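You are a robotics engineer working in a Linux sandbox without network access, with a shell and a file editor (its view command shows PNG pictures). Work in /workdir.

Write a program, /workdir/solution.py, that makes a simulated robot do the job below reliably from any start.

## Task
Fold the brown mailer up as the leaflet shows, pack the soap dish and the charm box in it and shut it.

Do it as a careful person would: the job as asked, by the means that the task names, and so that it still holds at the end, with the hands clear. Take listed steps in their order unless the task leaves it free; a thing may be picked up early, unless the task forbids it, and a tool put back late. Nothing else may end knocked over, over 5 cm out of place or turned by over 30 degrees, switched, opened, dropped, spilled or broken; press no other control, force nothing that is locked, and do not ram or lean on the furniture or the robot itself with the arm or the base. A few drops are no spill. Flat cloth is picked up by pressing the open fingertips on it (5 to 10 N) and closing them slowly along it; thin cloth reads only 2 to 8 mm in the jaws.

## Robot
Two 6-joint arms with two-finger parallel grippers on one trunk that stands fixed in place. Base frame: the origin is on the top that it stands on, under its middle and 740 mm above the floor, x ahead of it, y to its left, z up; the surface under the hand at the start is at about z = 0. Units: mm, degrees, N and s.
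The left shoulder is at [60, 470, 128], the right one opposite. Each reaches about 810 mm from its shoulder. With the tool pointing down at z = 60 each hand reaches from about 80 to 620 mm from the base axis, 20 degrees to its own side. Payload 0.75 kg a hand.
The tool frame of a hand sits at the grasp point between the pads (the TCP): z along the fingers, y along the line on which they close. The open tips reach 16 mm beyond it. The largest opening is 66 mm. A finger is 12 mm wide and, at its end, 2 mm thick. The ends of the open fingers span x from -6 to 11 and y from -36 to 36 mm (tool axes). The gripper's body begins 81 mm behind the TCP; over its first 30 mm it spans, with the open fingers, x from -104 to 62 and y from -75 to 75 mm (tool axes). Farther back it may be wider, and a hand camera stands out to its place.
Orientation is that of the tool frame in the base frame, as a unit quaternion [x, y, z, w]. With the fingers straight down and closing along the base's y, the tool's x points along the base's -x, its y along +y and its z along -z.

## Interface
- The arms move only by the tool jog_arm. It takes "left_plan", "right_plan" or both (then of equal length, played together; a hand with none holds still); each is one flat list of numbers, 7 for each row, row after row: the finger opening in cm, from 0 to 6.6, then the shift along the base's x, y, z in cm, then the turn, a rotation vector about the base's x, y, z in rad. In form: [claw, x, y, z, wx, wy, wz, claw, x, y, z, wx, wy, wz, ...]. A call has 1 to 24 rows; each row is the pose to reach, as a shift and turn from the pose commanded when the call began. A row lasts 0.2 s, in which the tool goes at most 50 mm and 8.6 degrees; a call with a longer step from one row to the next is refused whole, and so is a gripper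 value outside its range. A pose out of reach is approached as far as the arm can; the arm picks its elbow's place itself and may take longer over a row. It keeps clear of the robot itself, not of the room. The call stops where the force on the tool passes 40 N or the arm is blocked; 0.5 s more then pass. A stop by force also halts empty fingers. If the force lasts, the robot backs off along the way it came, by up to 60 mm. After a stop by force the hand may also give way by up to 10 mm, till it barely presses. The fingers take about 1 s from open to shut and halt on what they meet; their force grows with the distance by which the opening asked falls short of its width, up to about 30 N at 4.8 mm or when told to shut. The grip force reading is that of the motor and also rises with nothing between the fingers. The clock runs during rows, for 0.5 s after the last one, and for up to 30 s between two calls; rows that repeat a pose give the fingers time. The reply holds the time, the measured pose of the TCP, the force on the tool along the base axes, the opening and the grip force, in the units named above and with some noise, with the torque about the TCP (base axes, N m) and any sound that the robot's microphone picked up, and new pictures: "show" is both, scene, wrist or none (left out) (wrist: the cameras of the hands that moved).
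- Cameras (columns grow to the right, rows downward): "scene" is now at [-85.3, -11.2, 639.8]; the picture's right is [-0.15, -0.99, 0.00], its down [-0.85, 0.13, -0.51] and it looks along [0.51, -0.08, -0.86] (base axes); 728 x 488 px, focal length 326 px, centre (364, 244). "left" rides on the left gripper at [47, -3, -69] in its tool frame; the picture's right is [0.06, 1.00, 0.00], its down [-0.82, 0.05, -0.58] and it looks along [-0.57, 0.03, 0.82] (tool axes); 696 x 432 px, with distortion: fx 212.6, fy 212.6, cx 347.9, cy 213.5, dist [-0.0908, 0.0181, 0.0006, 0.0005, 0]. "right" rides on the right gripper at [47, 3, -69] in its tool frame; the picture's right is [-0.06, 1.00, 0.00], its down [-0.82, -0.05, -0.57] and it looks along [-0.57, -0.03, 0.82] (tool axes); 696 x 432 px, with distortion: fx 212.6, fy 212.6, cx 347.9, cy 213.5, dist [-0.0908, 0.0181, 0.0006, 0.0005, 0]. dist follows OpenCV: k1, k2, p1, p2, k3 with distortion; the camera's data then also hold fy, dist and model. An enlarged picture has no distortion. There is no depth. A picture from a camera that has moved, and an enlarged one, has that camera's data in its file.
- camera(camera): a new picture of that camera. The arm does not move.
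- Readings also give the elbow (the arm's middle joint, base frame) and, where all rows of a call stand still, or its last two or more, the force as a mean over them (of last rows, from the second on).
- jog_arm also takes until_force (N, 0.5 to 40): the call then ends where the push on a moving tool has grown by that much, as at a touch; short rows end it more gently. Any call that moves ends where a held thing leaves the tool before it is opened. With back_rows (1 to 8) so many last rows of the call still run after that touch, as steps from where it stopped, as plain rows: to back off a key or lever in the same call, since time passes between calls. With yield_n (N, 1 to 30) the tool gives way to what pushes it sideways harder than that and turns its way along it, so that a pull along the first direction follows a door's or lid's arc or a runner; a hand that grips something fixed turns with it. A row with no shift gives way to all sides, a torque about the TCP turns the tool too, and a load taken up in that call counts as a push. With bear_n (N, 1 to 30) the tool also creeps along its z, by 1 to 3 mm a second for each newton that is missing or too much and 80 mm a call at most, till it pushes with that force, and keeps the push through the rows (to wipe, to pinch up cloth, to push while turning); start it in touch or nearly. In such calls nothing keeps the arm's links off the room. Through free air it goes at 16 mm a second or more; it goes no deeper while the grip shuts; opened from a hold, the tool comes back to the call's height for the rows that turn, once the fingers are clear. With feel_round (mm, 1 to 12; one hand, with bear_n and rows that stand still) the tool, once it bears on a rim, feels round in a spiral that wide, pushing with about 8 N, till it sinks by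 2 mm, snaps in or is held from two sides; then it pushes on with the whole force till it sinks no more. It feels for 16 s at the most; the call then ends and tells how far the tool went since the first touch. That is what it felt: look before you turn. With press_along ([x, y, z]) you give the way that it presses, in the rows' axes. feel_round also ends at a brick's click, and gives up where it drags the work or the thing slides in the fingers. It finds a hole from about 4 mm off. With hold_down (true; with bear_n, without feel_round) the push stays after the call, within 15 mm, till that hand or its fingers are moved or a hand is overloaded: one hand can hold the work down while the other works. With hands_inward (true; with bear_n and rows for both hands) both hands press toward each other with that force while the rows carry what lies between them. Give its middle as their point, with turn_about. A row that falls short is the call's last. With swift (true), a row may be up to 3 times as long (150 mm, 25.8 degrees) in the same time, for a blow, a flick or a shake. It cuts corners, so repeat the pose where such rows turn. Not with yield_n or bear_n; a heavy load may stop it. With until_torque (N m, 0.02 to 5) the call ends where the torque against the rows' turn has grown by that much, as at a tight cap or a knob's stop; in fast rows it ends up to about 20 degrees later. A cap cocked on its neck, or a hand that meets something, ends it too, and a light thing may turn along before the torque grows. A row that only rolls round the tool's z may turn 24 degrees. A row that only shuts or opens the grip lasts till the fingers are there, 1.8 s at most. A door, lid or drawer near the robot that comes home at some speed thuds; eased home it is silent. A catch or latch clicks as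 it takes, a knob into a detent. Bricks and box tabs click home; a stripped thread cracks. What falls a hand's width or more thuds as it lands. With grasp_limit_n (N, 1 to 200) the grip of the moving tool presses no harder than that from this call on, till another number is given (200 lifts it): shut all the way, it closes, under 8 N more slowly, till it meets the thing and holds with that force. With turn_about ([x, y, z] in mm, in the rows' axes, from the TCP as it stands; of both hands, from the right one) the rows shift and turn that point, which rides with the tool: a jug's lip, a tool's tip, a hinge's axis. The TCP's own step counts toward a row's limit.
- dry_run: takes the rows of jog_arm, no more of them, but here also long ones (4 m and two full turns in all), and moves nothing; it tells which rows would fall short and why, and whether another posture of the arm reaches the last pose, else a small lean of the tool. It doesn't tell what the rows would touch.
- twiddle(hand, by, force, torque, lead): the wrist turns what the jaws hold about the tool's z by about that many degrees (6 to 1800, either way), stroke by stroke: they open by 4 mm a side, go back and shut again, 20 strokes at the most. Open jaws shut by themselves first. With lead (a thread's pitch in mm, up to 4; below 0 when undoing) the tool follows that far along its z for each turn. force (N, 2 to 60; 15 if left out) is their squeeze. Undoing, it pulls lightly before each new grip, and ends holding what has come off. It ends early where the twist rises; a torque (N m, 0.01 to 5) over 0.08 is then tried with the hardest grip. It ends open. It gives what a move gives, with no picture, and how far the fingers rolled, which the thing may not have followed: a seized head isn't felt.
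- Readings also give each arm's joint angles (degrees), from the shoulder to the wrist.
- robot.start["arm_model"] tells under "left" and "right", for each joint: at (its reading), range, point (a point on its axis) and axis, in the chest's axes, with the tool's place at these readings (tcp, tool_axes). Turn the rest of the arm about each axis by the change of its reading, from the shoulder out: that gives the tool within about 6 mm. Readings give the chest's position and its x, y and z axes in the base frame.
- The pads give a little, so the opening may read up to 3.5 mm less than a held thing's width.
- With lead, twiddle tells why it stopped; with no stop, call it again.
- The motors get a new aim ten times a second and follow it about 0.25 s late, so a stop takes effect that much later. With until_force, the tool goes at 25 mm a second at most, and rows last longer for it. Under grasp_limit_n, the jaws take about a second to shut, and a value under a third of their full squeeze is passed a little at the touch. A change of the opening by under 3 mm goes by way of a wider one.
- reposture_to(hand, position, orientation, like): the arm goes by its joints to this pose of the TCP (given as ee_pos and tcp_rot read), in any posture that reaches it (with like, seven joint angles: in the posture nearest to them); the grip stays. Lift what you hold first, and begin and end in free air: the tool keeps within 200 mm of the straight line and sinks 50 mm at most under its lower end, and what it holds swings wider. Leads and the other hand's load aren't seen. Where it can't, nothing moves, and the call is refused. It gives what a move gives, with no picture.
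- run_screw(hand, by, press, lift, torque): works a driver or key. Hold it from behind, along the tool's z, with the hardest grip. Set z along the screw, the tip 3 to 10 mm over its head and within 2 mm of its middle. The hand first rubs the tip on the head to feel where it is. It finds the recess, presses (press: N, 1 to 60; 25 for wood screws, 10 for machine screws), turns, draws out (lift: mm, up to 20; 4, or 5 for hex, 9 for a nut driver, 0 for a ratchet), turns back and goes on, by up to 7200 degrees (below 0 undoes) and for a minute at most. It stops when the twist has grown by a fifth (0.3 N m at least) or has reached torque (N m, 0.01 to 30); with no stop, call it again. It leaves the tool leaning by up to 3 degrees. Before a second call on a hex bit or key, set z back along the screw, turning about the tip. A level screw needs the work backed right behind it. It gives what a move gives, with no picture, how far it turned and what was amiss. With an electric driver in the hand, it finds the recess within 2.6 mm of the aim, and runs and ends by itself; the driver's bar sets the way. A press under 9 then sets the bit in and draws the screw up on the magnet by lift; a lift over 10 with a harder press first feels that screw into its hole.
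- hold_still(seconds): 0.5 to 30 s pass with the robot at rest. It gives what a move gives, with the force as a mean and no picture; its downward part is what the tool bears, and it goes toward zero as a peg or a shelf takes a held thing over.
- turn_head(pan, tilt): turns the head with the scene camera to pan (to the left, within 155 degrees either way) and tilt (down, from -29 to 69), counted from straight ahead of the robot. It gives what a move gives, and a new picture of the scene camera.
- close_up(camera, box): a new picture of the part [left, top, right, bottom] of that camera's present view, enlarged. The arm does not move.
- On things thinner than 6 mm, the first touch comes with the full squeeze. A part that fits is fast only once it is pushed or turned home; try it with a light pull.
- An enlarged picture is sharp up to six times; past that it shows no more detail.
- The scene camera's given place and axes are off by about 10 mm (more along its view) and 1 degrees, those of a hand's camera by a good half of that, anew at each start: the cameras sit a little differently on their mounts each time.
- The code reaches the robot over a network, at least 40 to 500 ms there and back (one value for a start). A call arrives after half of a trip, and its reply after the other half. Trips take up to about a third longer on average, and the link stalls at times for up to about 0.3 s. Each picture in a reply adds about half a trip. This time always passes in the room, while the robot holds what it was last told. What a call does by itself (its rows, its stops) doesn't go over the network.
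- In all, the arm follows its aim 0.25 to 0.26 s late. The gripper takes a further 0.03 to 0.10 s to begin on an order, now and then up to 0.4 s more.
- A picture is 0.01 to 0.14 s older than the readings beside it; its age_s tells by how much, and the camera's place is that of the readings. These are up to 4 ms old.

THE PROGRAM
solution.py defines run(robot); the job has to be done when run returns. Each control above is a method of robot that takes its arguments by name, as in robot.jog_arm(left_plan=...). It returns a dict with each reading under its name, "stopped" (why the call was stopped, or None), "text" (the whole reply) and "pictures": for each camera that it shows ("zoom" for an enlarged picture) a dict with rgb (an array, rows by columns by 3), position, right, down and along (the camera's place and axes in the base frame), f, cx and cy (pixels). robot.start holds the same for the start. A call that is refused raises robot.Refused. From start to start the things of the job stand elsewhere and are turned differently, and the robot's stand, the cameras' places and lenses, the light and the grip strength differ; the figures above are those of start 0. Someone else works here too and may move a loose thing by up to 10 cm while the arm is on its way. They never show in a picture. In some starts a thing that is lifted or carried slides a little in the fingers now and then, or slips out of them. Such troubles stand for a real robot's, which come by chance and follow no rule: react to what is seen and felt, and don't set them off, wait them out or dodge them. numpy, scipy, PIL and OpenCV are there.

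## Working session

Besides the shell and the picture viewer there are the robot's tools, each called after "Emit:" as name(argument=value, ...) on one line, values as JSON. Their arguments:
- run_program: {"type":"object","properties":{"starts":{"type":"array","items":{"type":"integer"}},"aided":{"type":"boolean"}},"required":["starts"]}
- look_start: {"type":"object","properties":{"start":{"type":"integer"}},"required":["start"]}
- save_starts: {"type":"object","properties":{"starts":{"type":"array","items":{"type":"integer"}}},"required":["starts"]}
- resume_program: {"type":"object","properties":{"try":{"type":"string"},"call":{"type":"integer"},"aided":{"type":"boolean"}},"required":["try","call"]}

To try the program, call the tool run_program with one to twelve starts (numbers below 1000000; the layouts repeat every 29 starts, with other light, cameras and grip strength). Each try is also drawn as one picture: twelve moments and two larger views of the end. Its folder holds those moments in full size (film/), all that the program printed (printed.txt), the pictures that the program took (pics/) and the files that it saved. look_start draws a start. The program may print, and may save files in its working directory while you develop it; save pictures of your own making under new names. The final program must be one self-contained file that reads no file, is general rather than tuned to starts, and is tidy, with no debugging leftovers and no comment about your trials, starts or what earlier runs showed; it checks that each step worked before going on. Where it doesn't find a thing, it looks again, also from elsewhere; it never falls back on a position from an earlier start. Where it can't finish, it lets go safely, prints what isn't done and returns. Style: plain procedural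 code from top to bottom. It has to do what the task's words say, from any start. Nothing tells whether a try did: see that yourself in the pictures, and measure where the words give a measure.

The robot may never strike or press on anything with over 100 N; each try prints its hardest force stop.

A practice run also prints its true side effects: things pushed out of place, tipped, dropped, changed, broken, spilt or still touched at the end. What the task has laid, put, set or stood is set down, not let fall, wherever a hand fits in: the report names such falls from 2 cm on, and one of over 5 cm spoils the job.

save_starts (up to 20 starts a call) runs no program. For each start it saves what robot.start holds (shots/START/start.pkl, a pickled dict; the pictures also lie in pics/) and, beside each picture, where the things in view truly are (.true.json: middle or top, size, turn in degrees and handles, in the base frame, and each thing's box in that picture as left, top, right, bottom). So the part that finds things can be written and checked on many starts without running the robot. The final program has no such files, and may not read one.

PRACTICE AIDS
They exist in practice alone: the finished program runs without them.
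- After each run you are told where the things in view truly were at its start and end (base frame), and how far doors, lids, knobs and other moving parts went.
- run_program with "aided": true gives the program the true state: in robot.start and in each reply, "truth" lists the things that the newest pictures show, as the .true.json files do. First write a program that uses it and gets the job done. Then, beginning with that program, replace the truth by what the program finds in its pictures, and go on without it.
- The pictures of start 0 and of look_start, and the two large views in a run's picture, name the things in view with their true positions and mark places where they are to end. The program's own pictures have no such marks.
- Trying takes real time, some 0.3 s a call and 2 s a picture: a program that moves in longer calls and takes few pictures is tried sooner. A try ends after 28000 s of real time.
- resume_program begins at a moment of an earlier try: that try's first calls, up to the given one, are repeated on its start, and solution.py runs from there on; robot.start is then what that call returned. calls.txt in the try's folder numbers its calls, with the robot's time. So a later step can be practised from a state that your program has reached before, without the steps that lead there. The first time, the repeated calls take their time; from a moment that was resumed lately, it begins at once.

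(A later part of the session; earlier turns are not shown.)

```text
truly, parts that move: brown mailer left outer wall turns from 90 (shut) to 0 (open) degrees: -0 at the start, -0.1 to 90.4 on the way, 89.6 at the end; brown mailer left wall top turns from 90 (shut) to 0 (open) degrees: 0 at the start, 0 to 91.2 on the way, 81 at the end; brown mailer left front ear turns from 90 (shut) to 0 (open) degrees: 0 at the start, -25.8 to 152.6 on the way, 89.5 at the end; brown mailer left inner wall turns from 90 (shut) to 0 (open) degrees: 0 at the start, -0.1 to 111 on the way, 98.2 at the end; brown mailer front wall turns from 90 (shut) to 0 (open) degrees: -0 at the start, -0 to 147.5 on the way, 84.4 at the end; brown mailer left back ear turns from 90 (shut) to 0 (open) degrees: 0 at the start, -28.5 to 135.9 on the way, 89.5 at the end; brown mailer right front ear turns from 90 (shut) to 0 (open) degrees: -0 at the start, -25.8 to 147.9 on the way, 89.5 at the end; brown mailer back wall turns from 90 (shut) to 0 (open) degrees: -0 at the start, -0.1 to 148.4 on the way, 91.3 at the end
The mailer is folded, packed and shut.

start 7: the program ran to its end; ended at 869 s after 446 calls; force stops 0; side effects: none; picture: runs/084_start7/film.png
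truly, at the start (base frame, mm): brown mailer middle [118.0, -41.0, 2.0], turned 92.0 degrees; soap dish middle [221.0, 286.0, 9.0], turned -80.0 degrees; brown mailer inside top [114.0, -41.0, 3.0], turned 92.0 degrees; charm box middle [30.0, -337.0, 9.0], turned -8.0 degrees; brown mailer right front ear middle [199.0, 71.0, 2.0], turned to -0.0 degrees (shut 90.0, open 0.0); brown mailer front wall middle [204.0, -39.0, 2.0], turned to 0.0 degrees (shut 90.0, open 0.0); brown mailer left front ear middle [206.0, -149.0, 2.0], turned to -0.0 degrees (shut 90.0, open 0.0); brown mailer right outer wall middle [115.0, 77.0, 2.0], turned to -0.0 degrees (shut 90.0, open 0.0); brown mailer right wall top middle [114.0, 109.0, 2.0], turned to 0.0 degrees (shut 90.0, open 0.0); brown mailer right inner wall middle [113.0, 142.0, 2.0], turned to 0.0 degrees (shut 90.0, open 0.0); brown mailer left inner wall middle [124.0, -224.0, 2.0], turned to 0.0 degrees (shut 90.0, open 0.0); brown mailer left outer wall middle [122.0, -159.0, 2.0], turned to -0.0 degrees (shut 90.0, open 0.0); brown mailer left wall top middle [123.0, -192.0, 2.0], turned to 0.0 degrees (shut 90.0, open 0.0); brown mailer right back ear middle [30.0, 66.0, 2.0], turned to 0.0 degrees (shut 90.0, open 0.0); brown mailer back wall middle [32.0, -44.0, 2.0], turned to -0.0 degrees (shut 90.0, open 0.0); brown mailer left back ear middle [37.0, -154.0, 2.0], turned to 0.0 degrees (shut 90.0, open 0.0)
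truly, at the end (base frame, mm): brown mailer middle [204.0, 1.0, 2.0], turned 89.0 degrees; brown mailer right wall top middle [205.0, 86.0, 61.0], turned to 83.2 degrees (shut 90.0, open 0.0); brown mailer left wall top middle [203.0, -84.0, 61.0], turned to 80.6 degrees (shut 90.0, open 0.0); brown mailer right outer wall middle [205.0, 89.0, 31.0], turned to 89.6 degrees (shut 90.0, open 0.0); brown mailer left outer wall middle [203.0, -88.0, 31.0], turned to 89.6 degrees (shut 90.0, open 0.0); brown mailer right inner wall middle [205.0, 82.0, 32.0], turned to 96.0 degrees (shut 90.0, open 0.0); brown mailer left inner wall middle [203.0, -81.0, 33.0], turned to 98.6 degrees (shut 90.0, open 0.0); brown mailer right lid wing middle [204.0, 73.0, 37.0], turned to 101.8 degrees (shut 90.0, open 0.0); brown mailer left lid wing middle [202.0, -70.0, 38.0], turned to 106.6 degrees (shut 90.0, open 0.0); brown mailer lid middle [203.0, 1.0, 58.0], turned to 91.4 degrees (shut 90.0, open 0.0); brown mailer front wall middle [261.0, 0.0, 31.0], turned to 89.2 degrees (shut 90.0, open 0.0); brown mailer back wall middle [148.0, 1.0, 31.0], turned to 90.9 degrees (shut 90.0, open 0.0)
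truly, parts that move: brown mailer right front ear turns from 90 (shut) to 0 (open) degrees: -0 at the start, -28.6 to 149.6 on the way, 89.5 at the end; brown mailer front wall turns from 90 (shut) to 0 (open) degrees: 0 at the start, 0 to 148.8 on the way, 89.2 at the end; brown mailer left front ear turns from 90 (shut) to 0 (open) degrees: -0 at the start, -28.6 to 148.8 on the way, 89.5 at the end; brown mailer right outer wall turns from 90 (shut) to 0 (open) degrees: -0 at the start, -0 to 90.5 on the way, 89.6 at the end; brown mailer right wall top turns from 90 (shut) to 0 (open) degrees: 0 at the start, 0 to 98.4 on the way, 83.2 at the end; brown mailer right inner wall turns from 90 (shut) to 0 (open) degrees: 0 at the start, 0 to 110.4 on the way, 96 at the end; brown mailer left inner wall turns from 90 (shut) to 0 (open) degrees: 0 at the start, -0.1 to 110 on the way, 98.6 at the end; brown mailer left outer wall turns from 90 (shut) to 0 (open) degrees: -0 at the start, -0.1 to 90.4 on the way, 89.6 at the end
The mailer is folded, packed and shut.

start 8: the program ran to its end; ended at 808 s after 422 calls; force stops 0; side effects: none; picture: runs/084_start8/film.png
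truly, at the start (base frame, mm): brown mailer middle [158.0, 50.0, 2.0], turned 62.0 degrees; soap dish middle [190.0, 361.0, 9.0], turned -166.0 degrees; brown mailer inside top [154.0, 52.0, 3.0], turned 62.0 degrees; charm box middle [258.0, -290.0, 9.0], turned 71.0 degrees; brown mailer right inner wall middle [243.0, 213.0, 2.0], turned to 0.0 degrees (shut 90.0, open 0.0); brown mailer front wall middle [233.0, 11.0, 2.0], turned to 0.0 degrees (shut 90.0, open 0.0); brown mailer right wall top middle [228.0, 184.0, 2.0], turned to 0.0 degrees (shut 90.0, open 0.0); brown mailer left front ear middle [181.0, -86.0, 2.0], turned to -0.0 degrees (shut 90.0, open 0.0); brown mailer right front ear middle [284.0, 108.0, 2.0], turned to -0.0 degrees (shut 90.0, open 0.0); brown mailer right outer wall middle [212.0, 155.0, 2.0], turned to -0.0 degrees (shut 90.0, open 0.0); brown mailer right back ear middle [134.0, 187.0, 2.0], turned to 0.0 degrees (shut 90.0, open 0.0); brown mailer left outer wall middle [103.0, -54.0, 2.0], turned to -0.0 degrees (shut 90.0, open 0.0); brown mailer left wall top middle [87.0, -83.0, 2.0], turned to 0.0 degrees (shut 90.0, open 0.0); brown mailer left inner wall middle [72.0, -112.0, 2.0], turned to 0.0 degrees (shut 90.0, open 0.0); brown mailer right lid wing middle [52.0, 218.0, 2.0], turned to 0.0 degrees (shut 90.0, open 0.0); brown mailer back wall middle [81.0, 91.0, 2.0], turned to -0.0 degrees (shut 90.0, open 0.0)
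truly, at the end (base frame, mm): brown mailer middle [221.0, -1.0, 2.0], turned 91.0 degrees; brown mailer right wall top middle [220.0, 84.0, 61.0], turned to 82.2 degrees (shut 90.0, open 0.0); brown mailer left wall top middle [223.0, -86.0, 61.0], turned to 83.4 degrees (shut 90.0, open 0.0); brown mailer right lid wing middle [223.0, 72.0, 48.0], turned to 102.1 degrees (shut 90.0, open 0.0); brown mailer left lid wing middle [226.0, -74.0, 48.0], turned to 98.8 degrees (shut 90.0, open 0.0); brown mailer right outer wall middle [219.0, 88.0, 31.0], turned to 89.6 degrees (shut 90.0, open 0.0); brown mailer left outer wall middle [223.0, -89.0, 31.0], turned to 89.6 degrees (shut 90.0, open 0.0); brown mailer right inner wall middle [220.0, 81.0, 32.0], turned to 97.0 degrees (shut 90.0, open 0.0); brown mailer left inner wall middle [223.0, -82.0, 32.0], turned to 95.8 degrees (shut 90.0, open 0.0); brown mailer lid middle [221.0, -1.0, 69.0], turned to 79.9 degrees (shut 90.0, open 0.0); brown mailer tuck flap middle [275.0, 0.0, 51.0], turned to 98.1 degrees (shut 90.0, open 0.0); brown mailer front wall middle [278.0, 1.0, 31.0], turned to 89.3 degrees (shut 90.0, open 0.0); brown mailer back wall middle [166.0, -2.0, 31.0], turned to 91.3 degrees (shut 90.0, open 0.0)
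truly, parts that move: brown mailer right inner wall turns from 90 (shut) to 0 (open) degrees: 0 at the start, 0 to 109.5 on the way, 97 at the end; brown mailer front wall turns from 90 (shut) to 0 (open) degrees: 0 at the start, -1.6 to 149.3 on the way, 89.3 at the end; brown mailer right wall top turns from 90 (shut) to 0 (open) degrees: 0 at the start, 0 to 97.9 on the way, 82.2 at the end; brown mailer left front ear turns from 90 (shut) to 0 (open) degrees: -0 at the start, -30.6 to 154 on the way, 89.5 at the end; brown mailer right front ear turns from 90 (shut) to 0 (open) degrees: -0 at the start, -30.6 to 150.2 on the way, 89.5 at the end; brown mailer right outer wall turns from 90 (shut) to 0 (open) degrees: -0 at the start, -0.1 to 90.4 on the way, 89.6 at the end; brown mailer right back ear turns from 90 (shut) to 0 (open) degrees: 0 at the start, -27.8 to 149.4 on the way, 89.5 at the end; brown mailer left outer wall turns from 90 (shut) to 0 (open) degrees: -0 at the start, -0 to 90.4 on the way, 89.6 at the end
The job is not done: the lid would not stay shut.

start 11: the program ran to its end; ended at 239 s after 114 calls; force stops 1, the hardest at 44 N; side effects: none; picture: runs/084_start11/film.png
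truly, at the start (base frame, mm): brown mailer middle [165.0, -61.0, 2.0], turned 62.0 degrees; soap dish middle [177.0, 260.0, 9.0], turned 11.0 degrees; brown mailer inside top [161.0, -59.0, 3.0], turned 62.0 degrees; charm box middle [150.0, -346.0, 9.0], turned -155.0 degrees; brown mailer right front ear middle [291.0, -3.0, 2.0], turned to -0.0 degrees (shut 90.0, open 0.0); brown mailer right inner wall middle [250.0, 102.0, 2.0], turned to 0.0 degrees (shut 90.0, open 0.0); brown mailer right wall top middle [235.0, 73.0, 2.0], turned to 0.0 degrees (shut 90.0, open 0.0); brown mailer right outer wall middle [220.0, 44.0, 2.0], turned to -0.0 degrees (shut 90.0, open 0.0); brown mailer front wall middle [241.0, -100.0, 2.0], turned to 0.0 degrees (shut 90.0, open 0.0); brown mailer right back ear middle [141.0, 76.0, 2.0], turned to 0.0 degrees (shut 90.0, open 0.0); brown mailer back wall middle [89.0, -21.0, 2.0], turned to -0.0 degrees (shut 90.0, open 0.0); brown mailer right lid wing middle [59.0, 106.0, 2.0], turned to 0.0 degrees (shut 90.0, open 0.0); brown mailer left front ear middle [189.0, -197.0, 2.0], turned to -0.0 degrees (shut 90.0, open 0.0); brown mailer left outer wall middle [110.0, -165.0, 2.0], turned to -0.0 degrees (shut 90.0, open 0.0); brown mailer lid middle [14.0, 19.0, 2.0], turned to -0.0 degrees (shut 90.0, open 0.0); brown mailer left back ear middle [39.0, -119.0, 2.0], turned to 0.0 degrees (shut 90.0, open 0.0)
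truly, at the end (base frame, mm): brown mailer middle [347.0, 4.0, 2.0], turned 94.0 degrees; soap dish middle [177.0, 260.0, 9.0], turned 11.0 degrees; brown mailer inside top [343.0, 3.0, 3.0], turned 94.0 degrees; charm box middle [150.0, -346.0, 9.0], turned -155.0 degrees; brown mailer right lid wing middle [249.0, 95.0, 111.0], turned to 1.2 degrees (shut 90.0, open 0.0); brown mailer right back ear middle [269.0, 107.0, 27.0], turned to -9.5 degrees (shut 90.0, open 0.0); brown mailer left lid wing middle [264.0, -102.0, 111.0], turned to 1.3 degrees (shut 90.0, open 0.0); brown mailer right inner wall middle [333.0, 186.0, 3.0], turned to -0.0 degrees (shut 90.0, open 0.0); brown mailer left inner wall middle [361.0, -179.0, 2.0], turned to 0.0 degrees (shut 90.0, open 0.0); brown mailer right wall top middle [336.0, 154.0, 2.0], turned to 0.3 degrees (shut 90.0, open 0.0); brown mailer left wall top middle [358.0, -147.0, 2.0], turned to 0.5 degrees (shut 90.0, open 0.0); brown mailer left front ear middle [417.0, -101.0, 29.0], turned to -6.8 degrees (shut 90.0, open 0.0); brown mailer right outer wall middle [338.0, 121.0, 2.0], turned to 0.6 degrees (shut 90.0, open 0.0); brown mailer left back ear middle [284.0, -111.0, 26.0], turned to -13.2 degrees (shut 90.0, open 0.0); brown mailer left outer wall middle [356.0, -114.0, 2.0], turned to 0.0 degrees (shut 90.0, open 0.0); brown mailer tuck flap middle [236.0, -5.0, 188.0], turned to 0.8 degrees (shut 90.0, open 0.0)
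truly, parts that move: brown mailer right front ear turns from 90 (shut) to 0 (open) degrees: -0 at the start, -18.3 to -0 on the way, -6.7 at the end; brown mailer right inner wall turns from 90 (shut) to 0 (open) degrees: 0 at the start, 0 to 0 on the way, -0 at the end; brown mailer right wall top turns from 90 (shut) to 0 (open) degrees: 0 at the start, 0 to 0.3 on the way, 0.3 at the end; brown mailer right outer wall turns from 90 (shut) to 0 (open) degrees: -0 at the start, -0 to 2.4 on the way, 0.6 at the end; brown mailer front wall turns from 90 (shut) to 0 (open) degrees: 0 at the start, 0 to 144.7 on the way, 85.5 at the end; brown mailer right back ear turns from 90 (shut) to 0 (open) degrees: 0 at the start, -28.2 to 0.6 on the way, -9.5 at the end; brown mailer back wall turns from 90 (shut) to 0 (open) degrees: -0 at the start, -0.1 to 148.4 on the way, 146.1 at the end; brown mailer right lid wing turns from 90 (shut) to 0 (open) degrees: 0 at the start, -27.1 to 50.5 on the way, 1.2 at the end
The job is not done: a hand was stopped.

start 12: the program ran to its end; ended at 955 s after 492 calls; force stops 3, the hardest at 41 N; side effects: none; picture: runs/084_start12/film.png
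truly, at the start (base frame, mm): brown mailer middle [191.0, -39.0, 2.0], turned 57.0 degrees; soap dish middle [35.0, 268.0, 9.0], turned 16.0 degrees; brown mailer inside top [187.0, -37.0, 3.0], turned 57.0 degrees; charm box middle [276.0, -264.0, 9.0], turned 170.0 degrees; brown mailer right inner wall middle [289.0, 115.0, 2.0], turned to 0.0 degrees (shut 90.0, open 0.0); brown mailer right wall top middle [272.0, 88.0, 2.0], turned to 0.0 degrees (shut 90.0, open 0.0); brown mailer right front ear middle [321.0, 8.0, 2.0], turned to -0.0 degrees (shut 90.0, open 0.0); brown mailer right outer wall middle [254.0, 60.0, 2.0], turned to -0.0 degrees (shut 90.0, open 0.0); brown mailer right back ear middle [178.0, 99.0, 2.0], turned to 0.0 degrees (shut 90.0, open 0.0); brown mailer front wall middle [263.0, -85.0, 2.0], turned to 0.0 degrees (shut 90.0, open 0.0); brown mailer left front ear middle [203.0, -177.0, 2.0], turned to -0.0 degrees (shut 90.0, open 0.0); brown mailer back wall middle [118.0, 7.0, 2.0], turned to -0.0 degrees (shut 90.0, open 0.0); brown mailer right lid wing middle [99.0, 136.0, 2.0], turned to 0.0 degrees (shut 90.0, open 0.0); brown mailer left outer wall middle [127.0, -139.0, 2.0], turned to -0.0 degrees (shut 90.0, open 0.0); brown mailer left wall top middle [110.0, -166.0, 2.0], turned to 0.0 degrees (shut 90.0, open 0.0); brown mailer lid middle [47.0, 52.0, 2.0], turned to -0.0 degrees (shut 90.0, open 0.0)
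truly, at the end (base frame, mm): brown mailer middle [196.0, 62.0, 2.0], turned 92.0 degrees; soap dish middle [192.0, 29.0, 12.0], turned 4.0 degrees; charm box middle [194.0, 93.0, 12.0], turned 179.0 degrees; brown mailer left lid wing middle [199.0, -11.0, 79.0], turned to 99.8 degrees (shut 90.0, open 0.0); brown mailer right lid wing middle [195.0, 136.0, 79.0], turned to 97.6 degrees (shut 90.0, open 0.0); brown mailer left wall top middle [198.0, -23.0, 61.0], turned to 82.8 degrees (shut 90.0, open 0.0); brown mailer right wall top middle [193.0, 147.0, 61.0], turned to 83.9 degrees (shut 90.0, open 0.0); brown mailer left front ear middle [229.0, -22.0, 29.0], turned to 89.5 degrees (shut 90.0, open 0.0); brown mailer left outer wall middle [198.0, -26.0, 31.0], turned to 89.6 degrees (shut 90.0, open 0.0); brown mailer right outer wall middle [193.0, 151.0, 31.0], turned to 89.6 degrees (shut 90.0, open 0.0); brown mailer left inner wall middle [198.0, -19.0, 32.0], turned to 96.5 degrees (shut 90.0, open 0.0); brown mailer right inner wall middle [193.0, 144.0, 32.0], turned to 95.3 degrees (shut 90.0, open 0.0); brown mailer tuck flap middle [250.0, 64.0, 118.0], turned to 63.9 degrees (shut 90.0, open 0.0); brown mailer lid middle [183.0, 62.0, 95.0], turned to 50.0 degrees (shut 90.0, open 0.0); brown mailer front wall middle [251.0, 64.0, 31.0], turned to 91.2 degrees (shut 90.0, open 0.0); brown mailer back wall middle [140.0, 61.0, 31.0], turned to 91.3 degrees (shut 90.0, open 0.0)
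truly, parts that move: brown mailer right inner wall turns from 90 (shut) to 0 (open) degrees: 0 at the start, 0 to 109.8 on the way, 95.3 at the end; brown mailer right wall top turns from 90 (shut) to 0 (open) degrees: 0 at the start, 0 to 98.1 on the way, 83.9 at the end; brown mailer right front ear turns from 90 (shut) to 0 (open) degrees: -0 at the start, -18.9 to 149.3 on the way, 89.5 at the end; brown mailer right outer wall turns from 90 (shut) to 0 (open) degrees: -0 at the start, -0.1 to 90.5 on the way, 89.6 at the end; brown mailer right back ear turns from 90 (shut) to 0 (open) degrees: 0 at the start, -27.8 to 149.8 on the way, 89.5 at the end; brown mailer front wall turns from 90 (shut) to 0 (open) degrees: 0 at the start, 0 to 144.9 on the way, 91.2 at the end; brown mailer left front ear turns from 90 (shut) to 0 (open) degrees: -0 at the start, -18.9 to 150.3 on the way, 89.5 at the end; brown mailer back wall turns from 90 (shut) to 0 (open) degrees: -0 at the start, -0.1 to 148 on the way, 91.3 at the end
The job is not done: the lid would not stay shut.

start 13: the program ran to its end; ended at 828 s after 438 calls; force stops 0; side effects: none; picture: runs/084_start13/film.png
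truly, at the start (base frame, mm): brown mailer middle [211.0, 19.0, 2.0], turned 114.0 degrees; soap dish middle [210.0, 336.0, 9.0], turned 176.0 degrees; brown mailer inside top [207.0, 17.0, 3.0], turned 114.0 degrees; charm box middle [79.0, -281.0, 9.0], turned 168.0 degrees; brown mailer left front ear middle [333.0, -47.0, 2.0], turned to -0.0 degrees (shut 90.0, open 0.0); brown mailer left inner wall middle [285.0, -148.0, 2.0], turned to 0.0 degrees (shut 90.0, open 0.0); brown mailer left wall top middle [272.0, -119.0, 2.0], turned to 0.0 degrees (shut 90.0, open 0.0); brown mailer left outer wall middle [259.0, -89.0, 2.0], turned to -0.0 degrees (shut 90.0, open 0.0); brown mailer left back ear middle [178.0, -116.0, 2.0], turned to 0.0 degrees (shut 90.0, open 0.0); brown mailer front wall middle [289.0, 54.0, 2.0], turned to 0.0 degrees (shut 90.0, open 0.0); brown mailer right front ear middle [243.0, 154.0, 2.0], turned to -0.0 degrees (shut 90.0, open 0.0); brown mailer back wall middle [132.0, -16.0, 2.0], turned to -0.0 degrees (shut 90.0, open 0.0); brown mailer left lid wing middle [94.0, -141.0, 2.0], turned to 0.0 degrees (shut 90.0, open 0.0); brown mailer right outer wall middle [162.0, 127.0, 2.0], turned to -0.0 degrees (shut 90.0, open 0.0); brown mailer right wall top middle [149.0, 157.0, 2.0], turned to 0.0 degrees (shut 90.0, open 0.0); brown mailer right inner wall middle [136.0, 186.0, 2.0], turned to 0.0 degrees (shut 90.0, open 0.0)
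truly, at the end (base frame, mm): brown mailer middle [224.0, -3.0, 2.0], turned 90.0 degrees; brown mailer right wall top middle [224.0, 82.0, 61.0], turned to 89.3 degrees (shut 90.0, open 0.0); brown mailer left wall top middle [224.0, -89.0, 61.0], turned to 81.6 degrees (shut 90.0, open 0.0); brown mailer right lid wing middle [227.0, 69.0, 48.0], turned to 102.1 degrees (shut 90.0, open 0.0); brown mailer left lid wing middle [227.0, -76.0, 48.0], turned to 102.1 degrees (shut 90.0, open 0.0); brown mailer right outer wall middle [224.0, 85.0, 31.0], turned to 89.5 degrees (shut 90.0, open 0.0); brown mailer left outer wall middle [224.0, -92.0, 31.0], turned to 89.6 degrees (shut 90.0, open 0.0); brown mailer left inner wall middle [224.0, -85.0, 33.0], turned to 97.7 degrees (shut 90.0, open 0.0); brown mailer right inner wall middle [224.0, 78.0, 32.0], turned to 90.0 degrees (shut 90.0, open 0.0); brown mailer lid middle [223.0, -3.0, 69.0], turned to 80.3 degrees (shut 90.0, open 0.0); brown mailer tuck flap middle [278.0, -3.0, 51.0], turned to 97.9 degrees (shut 90.0, open 0.0); brown mailer front wall middle [281.0, -3.0, 31.0], turned to 89.4 degrees (shut 90.0, open 0.0); brown mailer back wall middle [168.0, -3.0, 31.0], turned to 91.3 degrees (shut 90.0, open 0.0)
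truly, parts that move: brown mailer left front ear turns from 90 (shut) to 0 (open) degrees: -0 at the start, -30.5 to 151.7 on the way, 89.5 at the end; brown mailer left inner wall turns from 90 (shut) to 0 (open) degrees: 0 at the start, 0 to 110.5 on the way, 97.7 at the end; brown mailer left wall top turns from 90 (shut) to 0 (open) degrees: 0 at the start, 0 to 98.2 on the way, 81.6 at the end; brown mailer left outer wall turns from 90 (shut) to 0 (open) degrees: -0 at the start, -0 to 90.4 on the way, 89.6 at the end; brown mailer left back ear turns from 90 (shut) to 0 (open) degrees: 0 at the start, -26.1 to 147.9 on the way, 89.5 at the end; brown mailer front wall turns from 90 (shut) to 0 (open) degrees: 0 at the start, 0 to 149.3 on the way, 89.4 at the end; brown mailer right front ear turns from 90 (shut) to 0 (open) degrees: -0 at the start, -30.5 to 151.8 on the way, 89.5 at the end; brown mailer back wall turns from 90 (shut) to 0 (open) degrees: -0 at the start, -0.1 to 147.2 on the way, 91.3 at the end
The job is not done: the lid would not stay shut.

start 18: the program ran to its end; ended at 794 s after 449 calls; force stops 0; side effects: none; picture: runs/084_start18/film.png
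truly, at the start (base frame, mm): brown mailer middle [202.0, 54.0, 2.0], turned 74.0 degrees; soap dish middle [138.0, 315.0, 9.0], turned -55.0 degrees; brown mailer inside top [198.0, 56.0, 3.0], turned 74.0 degrees; charm box middle [88.0, -287.0, 9.0], turned 49.0 degrees; brown mailer front wall middle [284.0, 31.0, 2.0], turned to 0.0 degrees (shut 90.0, open 0.0); brown mailer left front ear middle [253.0, -74.0, 2.0], turned to -0.0 degrees (shut 90.0, open 0.0); brown mailer right front ear middle [313.0, 137.0, 2.0], turned to -0.0 degrees (shut 90.0, open 0.0); brown mailer left outer wall middle [169.0, -59.0, 2.0], turned to -0.0 degrees (shut 90.0, open 0.0); brown mailer left wall top middle [160.0, -91.0, 2.0], turned to 0.0 degrees (shut 90.0, open 0.0); brown mailer left inner wall middle [151.0, -122.0, 2.0], turned to 0.0 degrees (shut 90.0, open 0.0); brown mailer right outer wall middle [234.0, 168.0, 2.0], turned to -0.0 degrees (shut 90.0, open 0.0); brown mailer right inner wall middle [252.0, 231.0, 2.0], turned to 0.0 degrees (shut 90.0, open 0.0); brown mailer right wall top middle [243.0, 199.0, 2.0], turned to 0.0 degrees (shut 90.0, open 0.0); brown mailer back wall middle [119.0, 78.0, 2.0], turned to -0.0 degrees (shut 90.0, open 0.0); brown mailer left back ear middle [90.0, -28.0, 2.0], turned to 0.0 degrees (shut 90.0, open 0.0); brown mailer right back ear middle [151.0, 183.0, 2.0], turned to 0.0 degrees (shut 90.0, open 0.0)
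truly, at the end (base frame, mm): brown mailer middle [231.0, -5.0, 2.0], turned 90.0 degrees; soap dish middle [226.0, -45.0, 12.0], turned 1.0 degrees; brown mailer inside top [227.0, -5.0, 3.0], turned 90.0 degrees; charm box middle [228.0, 28.0, 12.0], turned -3.0 degrees; brown mailer right lid wing middle [161.0, 95.0, 115.0], turned to -2.5 degrees (shut 90.0, open 0.0); brown mailer left lid wing middle [161.0, -103.0, 116.0], turned to 3.6 degrees (shut 90.0, open 0.0); brown mailer left wall top middle [231.0, -90.0, 61.0], turned to 81.2 degrees (shut 90.0, open 0.0); brown mailer right wall top middle [232.0, 81.0, 61.0], turned to 80.0 degrees (shut 90.0, open 0.0); brown mailer left front ear middle [262.0, -90.0, 29.0], turned to 89.5 degrees (shut 90.0, open 0.0); brown mailer left outer wall middle [231.0, -93.0, 31.0], turned to 89.6 degrees (shut 90.0, open 0.0); brown mailer right front ear middle [263.0, 80.0, 29.0], turned to 89.5 degrees (shut 90.0, open 0.0); brown mailer right outer wall middle [232.0, 84.0, 31.0], turned to 89.6 degrees (shut 90.0, open 0.0); brown mailer left inner wall middle [231.0, -86.0, 33.0], turned to 98.0 degrees (shut 90.0, open 0.0); brown mailer right inner wall middle [232.0, 77.0, 33.0], turned to 99.2 degrees (shut 90.0, open 0.0); brown mailer left back ear middle [196.0, -89.0, 32.0], turned to 89.5 degrees (shut 90.0, open 0.0); brown mailer right back ear middle [197.0, 81.0, 32.0], turned to 89.5 degrees (shut 90.0, open 0.0)
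truly, parts that move: brown mailer front wall turns from 90 (shut) to 0 (open) degrees: 0 at the start, 0 to 149.6 on the way, 90.8 at the end; brown mailer left front ear turns from 90 (shut) to 0 (open) degrees: -0 at the start, -31.9 to 155.6 on the way, 89.5 at the end; brown mailer right front ear turns from 90 (shut) to 0 (open) degrees: -0 at the start, -31.9 to 150.9 on the way, 89.5 at the end; brown mailer left outer wall turns from 90 (shut) to 0 (open) degrees: -0 at the start, -0 to 90.5 on the way, 89.6 at the end; brown mailer left wall top turns from 90 (shut) to 0 (open) degrees: 0 at the start, 0 to 89.6 on the way, 81.2 at the end; brown mailer left inner wall turns from 90 (shut) to 0 (open) degrees: 0 at the start, 0 to 110.3 on the way, 98 at the end; brown mailer right outer wall turns from 90 (shut) to 0 (open) degrees: -0 at the start, -0.1 to 90.5 on the way, 89.6 at the end; brown mailer right inner wall turns from 90 (shut) to 0 (open) degrees: 0 at the start, 0 to 110.1 on the way, 99.2 at the end
The job is not done: a wing of the lid could not be folded.

start 20: the program ran to its end; ended at 669 s after 356 calls; force stops 0; side effects: mailer on the floor; mo charms on the floor; mo dish on the floor; picture: runs/084_start20/film.png
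truly, at the start (base frame, mm): brown mailer middle [222.0, 25.0, 2.0], turned 105.0 degrees; soap dish middle [24.0, 261.0, 9.0], turned -27.0 degrees; brown mailer inside top [218.0, 24.0, 3.0], turned 105.0 degrees; charm box middle [76.0, -277.0, 9.0], turned -158.0 degrees; brown mailer right front ear middle [275.0, 153.0, 2.0], turned to -0.0 degrees (shut 90.0, open 0.0); brown mailer left front ear middle [333.0, -59.0, 2.0], turned to -0.0 degrees (shut 90.0, open 0.0); brown mailer left wall top middle [262.0, -121.0, 2.0], turned to 0.0 degrees (shut 90.0, open 0.0); brown mailer left inner wall middle [270.0, -152.0, 2.0], turned to 0.0 degrees (shut 90.0, open 0.0); brown mailer left outer wall middle [253.0, -89.0, 2.0], turned to -0.0 degrees (shut 90.0, open 0.0); brown mailer front wall middle [305.0, 47.0, 2.0], turned to 0.0 degrees (shut 90.0, open 0.0); brown mailer right outer wall middle [191.0, 139.0, 2.0], turned to -0.0 degrees (shut 90.0, open 0.0); brown mailer right wall top middle [183.0, 170.0, 2.0], turned to 0.0 degrees (shut 90.0, open 0.0); brown mailer right inner wall middle [174.0, 202.0, 2.0], turned to 0.0 degrees (shut 90.0, open 0.0); brown mailer left back ear middle [169.0, -103.0, 2.0], turned to 0.0 degrees (shut 90.0, open 0.0); brown mailer back wall middle [139.0, 2.0, 2.0], turned to -0.0 degrees (shut 90.0, open 0.0); brown mailer right back ear middle [112.0, 109.0, 2.0], turned to 0.0 degrees (shut 90.0, open 0.0)
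truly, at the end (base frame, mm): brown mailer middle [934.0, -90.0, -682.0], turned 69.0 degrees; soap dish middle [488.0, 42.0, -731.0], turned 166.0 degrees; charm box middle [338.0, 43.0, -731.0], turned 169.0 degrees
truly, parts that move: brown mailer right front ear turns from 90 (shut) to 0 (open) degrees: -0 at the start, -29.8 to 151.1 on the way, 89.5 at the end; brown mailer left front ear turns from 90 (shut) to 0 (open) degrees: -0 at the start, -29.8 to 153.7 on the way, 89.5 at the end; brown mailer left wall top turns from 90 (shut) to 0 (open) degrees: 0 at the start, 0 to 91.6 on the way, 80 at the end; brown mailer left inner wall turns from 90 (shut) to 0 (open) degrees: 0 at the start, 0 to 110.8 on the way, 99.2 at the end; brown mailer left outer wall turns from 90 (shut) to 0 (open) degrees: -0 at the start, -0 to 90.4 on the way, 89.6 at the end; brown mailer front wall turns from 90 (shut) to 0 (open) degrees: 0 at the start, 0 to 149.1 on the way, 90.9 at the end; brown mailer right outer wall turns from 90 (shut) to 0 (open) degrees: -0 at the start, -0 to 90.4 on the way, 89.6 at the end; brown mailer right wall top turns from 90 (shut) to 0 (open) degrees: 0 at the start, 0 to 97.3 on the way, 82 at the end
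The job is not done: the mailer was lost from sight.

start 21: the program ran to its end; ended at 645 s after 346 calls; force stops 0; side effects: none; picture: runs/084_start21/film.png
truly, at the start (base frame, mm): brown mailer middle [184.0, -60.0, 2.0], turned 93.0 degrees; soap dish middle [159.0, 315.0, 9.0], turned -133.0 degrees; brown mailer inside top [180.0, -60.0, 3.0], turned 93.0 degrees; charm box middle [254.0, -395.0, 9.0], turned 120.0 degrees; brown mailer right front ear middle [263.0, 54.0, 2.0], turned to -0.0 degrees (shut 90.0, open 0.0); brown mailer front wall middle [270.0, -56.0, 2.0], turned to 0.0 degrees (shut 90.0, open 0.0); brown mailer right outer wall middle [178.0, 58.0, 2.0], turned to -0.0 degrees (shut 90.0, open 0.0); brown mailer right wall top middle [176.0, 90.0, 2.0], turned to 0.0 degrees (shut 90.0, open 0.0); brown mailer right inner wall middle [175.0, 123.0, 2.0], turned to 0.0 degrees (shut 90.0, open 0.0); brown mailer left front ear middle [275.0, -165.0, 2.0], turned to -0.0 degrees (shut 90.0, open 0.0); brown mailer right back ear middle [94.0, 45.0, 2.0], turned to 0.0 degrees (shut 90.0, open 0.0); brown mailer left outer wall middle [191.0, -178.0, 2.0], turned to -0.0 degrees (shut 90.0, open 0.0); brown mailer back wall middle [98.0, -65.0, 2.0], turned to -0.0 degrees (shut 90.0, open 0.0); brown mailer left inner wall middle [194.0, -243.0, 2.0], turned to 0.0 degrees (shut 90.0, open 0.0); brown mailer left wall top middle [192.0, -211.0, 2.0], turned to 0.0 degrees (shut 90.0, open 0.0); brown mailer left back ear middle [106.0, -174.0, 2.0], turned to 0.0 degrees (shut 90.0, open 0.0)
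truly, at the end (base frame, mm): brown mailer middle [634.0, -22.0, -649.0], turned 94.0 degrees; soap dish middle [159.0, 315.0, 9.0], turned -133.0 degrees; charm box middle [254.0, -395.0, 9.0], turned 120.0 degrees
truly, parts that move: brown mailer right front ear turns from 90 (shut) to 0 (open) degrees: -0 at the start, -23.7 to 149.3 on the way, 89.4 at the end; brown mailer front wall turns from 90 (shut) to 0 (open) degrees: 0 at the start, 0 to 146.8 on the way, 83.3 at the end; brown mailer right outer wall turns from 90 (shut) to 0 (open) degrees: -0 at the start, -0 to 90.4 on the way, 89.5 at the end; brown mailer right wall top turns from 90 (shut) to 0 (open) degrees: 0 at the start, -0.6 to 93.7 on the way, 82.1 at the end; brown mailer right inner wall turns from 90 (shut) to 0 (open) degrees: 0 at the start, 0 to 110.1 on the way, 97.1 at the end; brown mailer left front ear turns from 90 (shut) to 0 (open) degrees: -0 at the start, -23.7 to 154 on the way, 89.5 at the end; brown mailer right back ear turns from 90 (shut) to 0 (open) degrees: 0 at the start, -20.8 to 140.1 on the way, 89.5 at the end; brown mailer left outer wall turns from 90 (shut) to 0 (open) degrees: -0 at the start, -0.1 to 90.2 on the way, 90.1 at the end
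The job is not done: the mailer was lost from sight.

start 22: the program ran to its end; ended at 777 s after 417 calls; force stops 0; side effects: none; picture: runs/084_start22/film.png
truly, at the start (base frame, mm): brown mailer middle [238.0, -16.0, 2.0], turned 79.0 degrees; soap dish middle [270.0, 337.0, 9.0], turned 162.0 degrees; brown mailer inside top [234.0, -15.0, 3.0], turned 79.0 degrees; charm box middle [94.0, -293.0, 9.0], turned 88.0 degrees; brown mailer left front ear middle [300.0, -141.0, 2.0], turned to -0.0 degrees (shut 90.0, open 0.0); brown mailer left outer wall middle [215.0, -132.0, 2.0], turned to -0.0 degrees (shut 90.0, open 0.0); brown mailer left wall top middle [209.0, -164.0, 2.0], turned to 0.0 degrees (shut 90.0, open 0.0); brown mailer front wall middle [322.0, -33.0, 2.0], turned to 0.0 degrees (shut 90.0, open 0.0); brown mailer left inner wall middle [202.0, -196.0, 2.0], turned to 0.0 degrees (shut 90.0, open 0.0); brown mailer left back ear middle [134.0, -107.0, 2.0], turned to 0.0 degrees (shut 90.0, open 0.0); brown mailer right inner wall middle [274.0, 163.0, 2.0], turned to 0.0 degrees (shut 90.0, open 0.0); brown mailer right wall top middle [268.0, 132.0, 2.0], turned to 0.0 degrees (shut 90.0, open 0.0); brown mailer right front ear middle [343.0, 75.0, 2.0], turned to -0.0 degrees (shut 90.0, open 0.0); brown mailer right outer wall middle [262.0, 99.0, 2.0], turned to -0.0 degrees (shut 90.0, open 0.0); brown mailer back wall middle [154.0, 1.0, 2.0], turned to -0.0 degrees (shut 90.0, open 0.0); brown mailer right back ear middle [177.0, 108.0, 2.0], turned to 0.0 degrees (shut 90.0, open 0.0)
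truly, at the end (base frame, mm): brown mailer middle [215.0, 0.0, 2.0], turned 92.0 degrees; brown mailer left wall top middle [218.0, -85.0, 61.0], turned to 82.6 degrees (shut 90.0, open 0.0); brown mailer right wall top middle [213.0, 85.0, 61.0], turned to 80.8 degrees (shut 90.0, open 0.0); brown mailer left outer wall middle [218.0, -89.0, 31.0], turned to 89.6 degrees (shut 90.0, open 0.0); brown mailer right outer wall middle [213.0, 88.0, 31.0], turned to 89.6 degrees (shut 90.0, open 0.0); brown mailer left inner wall middle [218.0, -81.0, 32.0], turned to 96.6 degrees (shut 90.0, open 0.0); brown mailer right inner wall middle [213.0, 81.0, 33.0], turned to 98.4 degrees (shut 90.0, open 0.0); brown mailer left lid wing middle [217.0, -74.0, 37.0], turned to 97.9 degrees (shut 90.0, open 0.0); brown mailer right lid wing middle [213.0, 73.0, 37.0], turned to 100.0 degrees (shut 90.0, open 0.0); brown mailer lid middle [215.0, 0.0, 58.0], turned to 91.1 degrees (shut 90.0, open 0.0); brown mailer front wall middle [272.0, 2.0, 31.0], turned to 89.1 degrees (shut 90.0, open 0.0); brown mailer back wall middle [159.0, -2.0, 31.0], turned to 91.3 degrees (shut 90.0, open 0.0)
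truly, parts that move: brown mailer left front ear turns from 90 (shut) to 0 (open) degrees: -0 at the start, -29.2 to 150.1 on the way, 89.5 at the end; brown mailer left outer wall turns from 90 (shut) to 0 (open) degrees: -0 at the start, -0 to 90.4 on the way, 89.6 at the end; brown mailer left wall top turns from 90 (shut) to 0 (open) degrees: 0 at the start, 0 to 98.2 on the way, 82.6 at the end; brown mailer front wall turns from 90 (shut) to 0 (open) degrees: 0 at the start, 0 to 149 on the way, 89.1 at the end; brown mailer left inner wall turns from 90 (shut) to 0 (open) degrees: 0 at the start, 0 to 110.2 on the way, 96.6 at the end; brown mailer left back ear turns from 90 (shut) to 0 (open) degrees: 0 at the start, -25.2 to 149.9 on the way, 89.5 at the end; brown mailer right inner wall turns from 90 (shut) to 0 (open) degrees: 0 at the start, -0.1 to 110.7 on the way, 98.4 at the end; brown mailer right wall top turns from 90 (shut) to 0 (open) degrees: 0 at the start, 0 to 98.3 on the way, 80.8 at the end
The mailer is folded, packed and shut.
```

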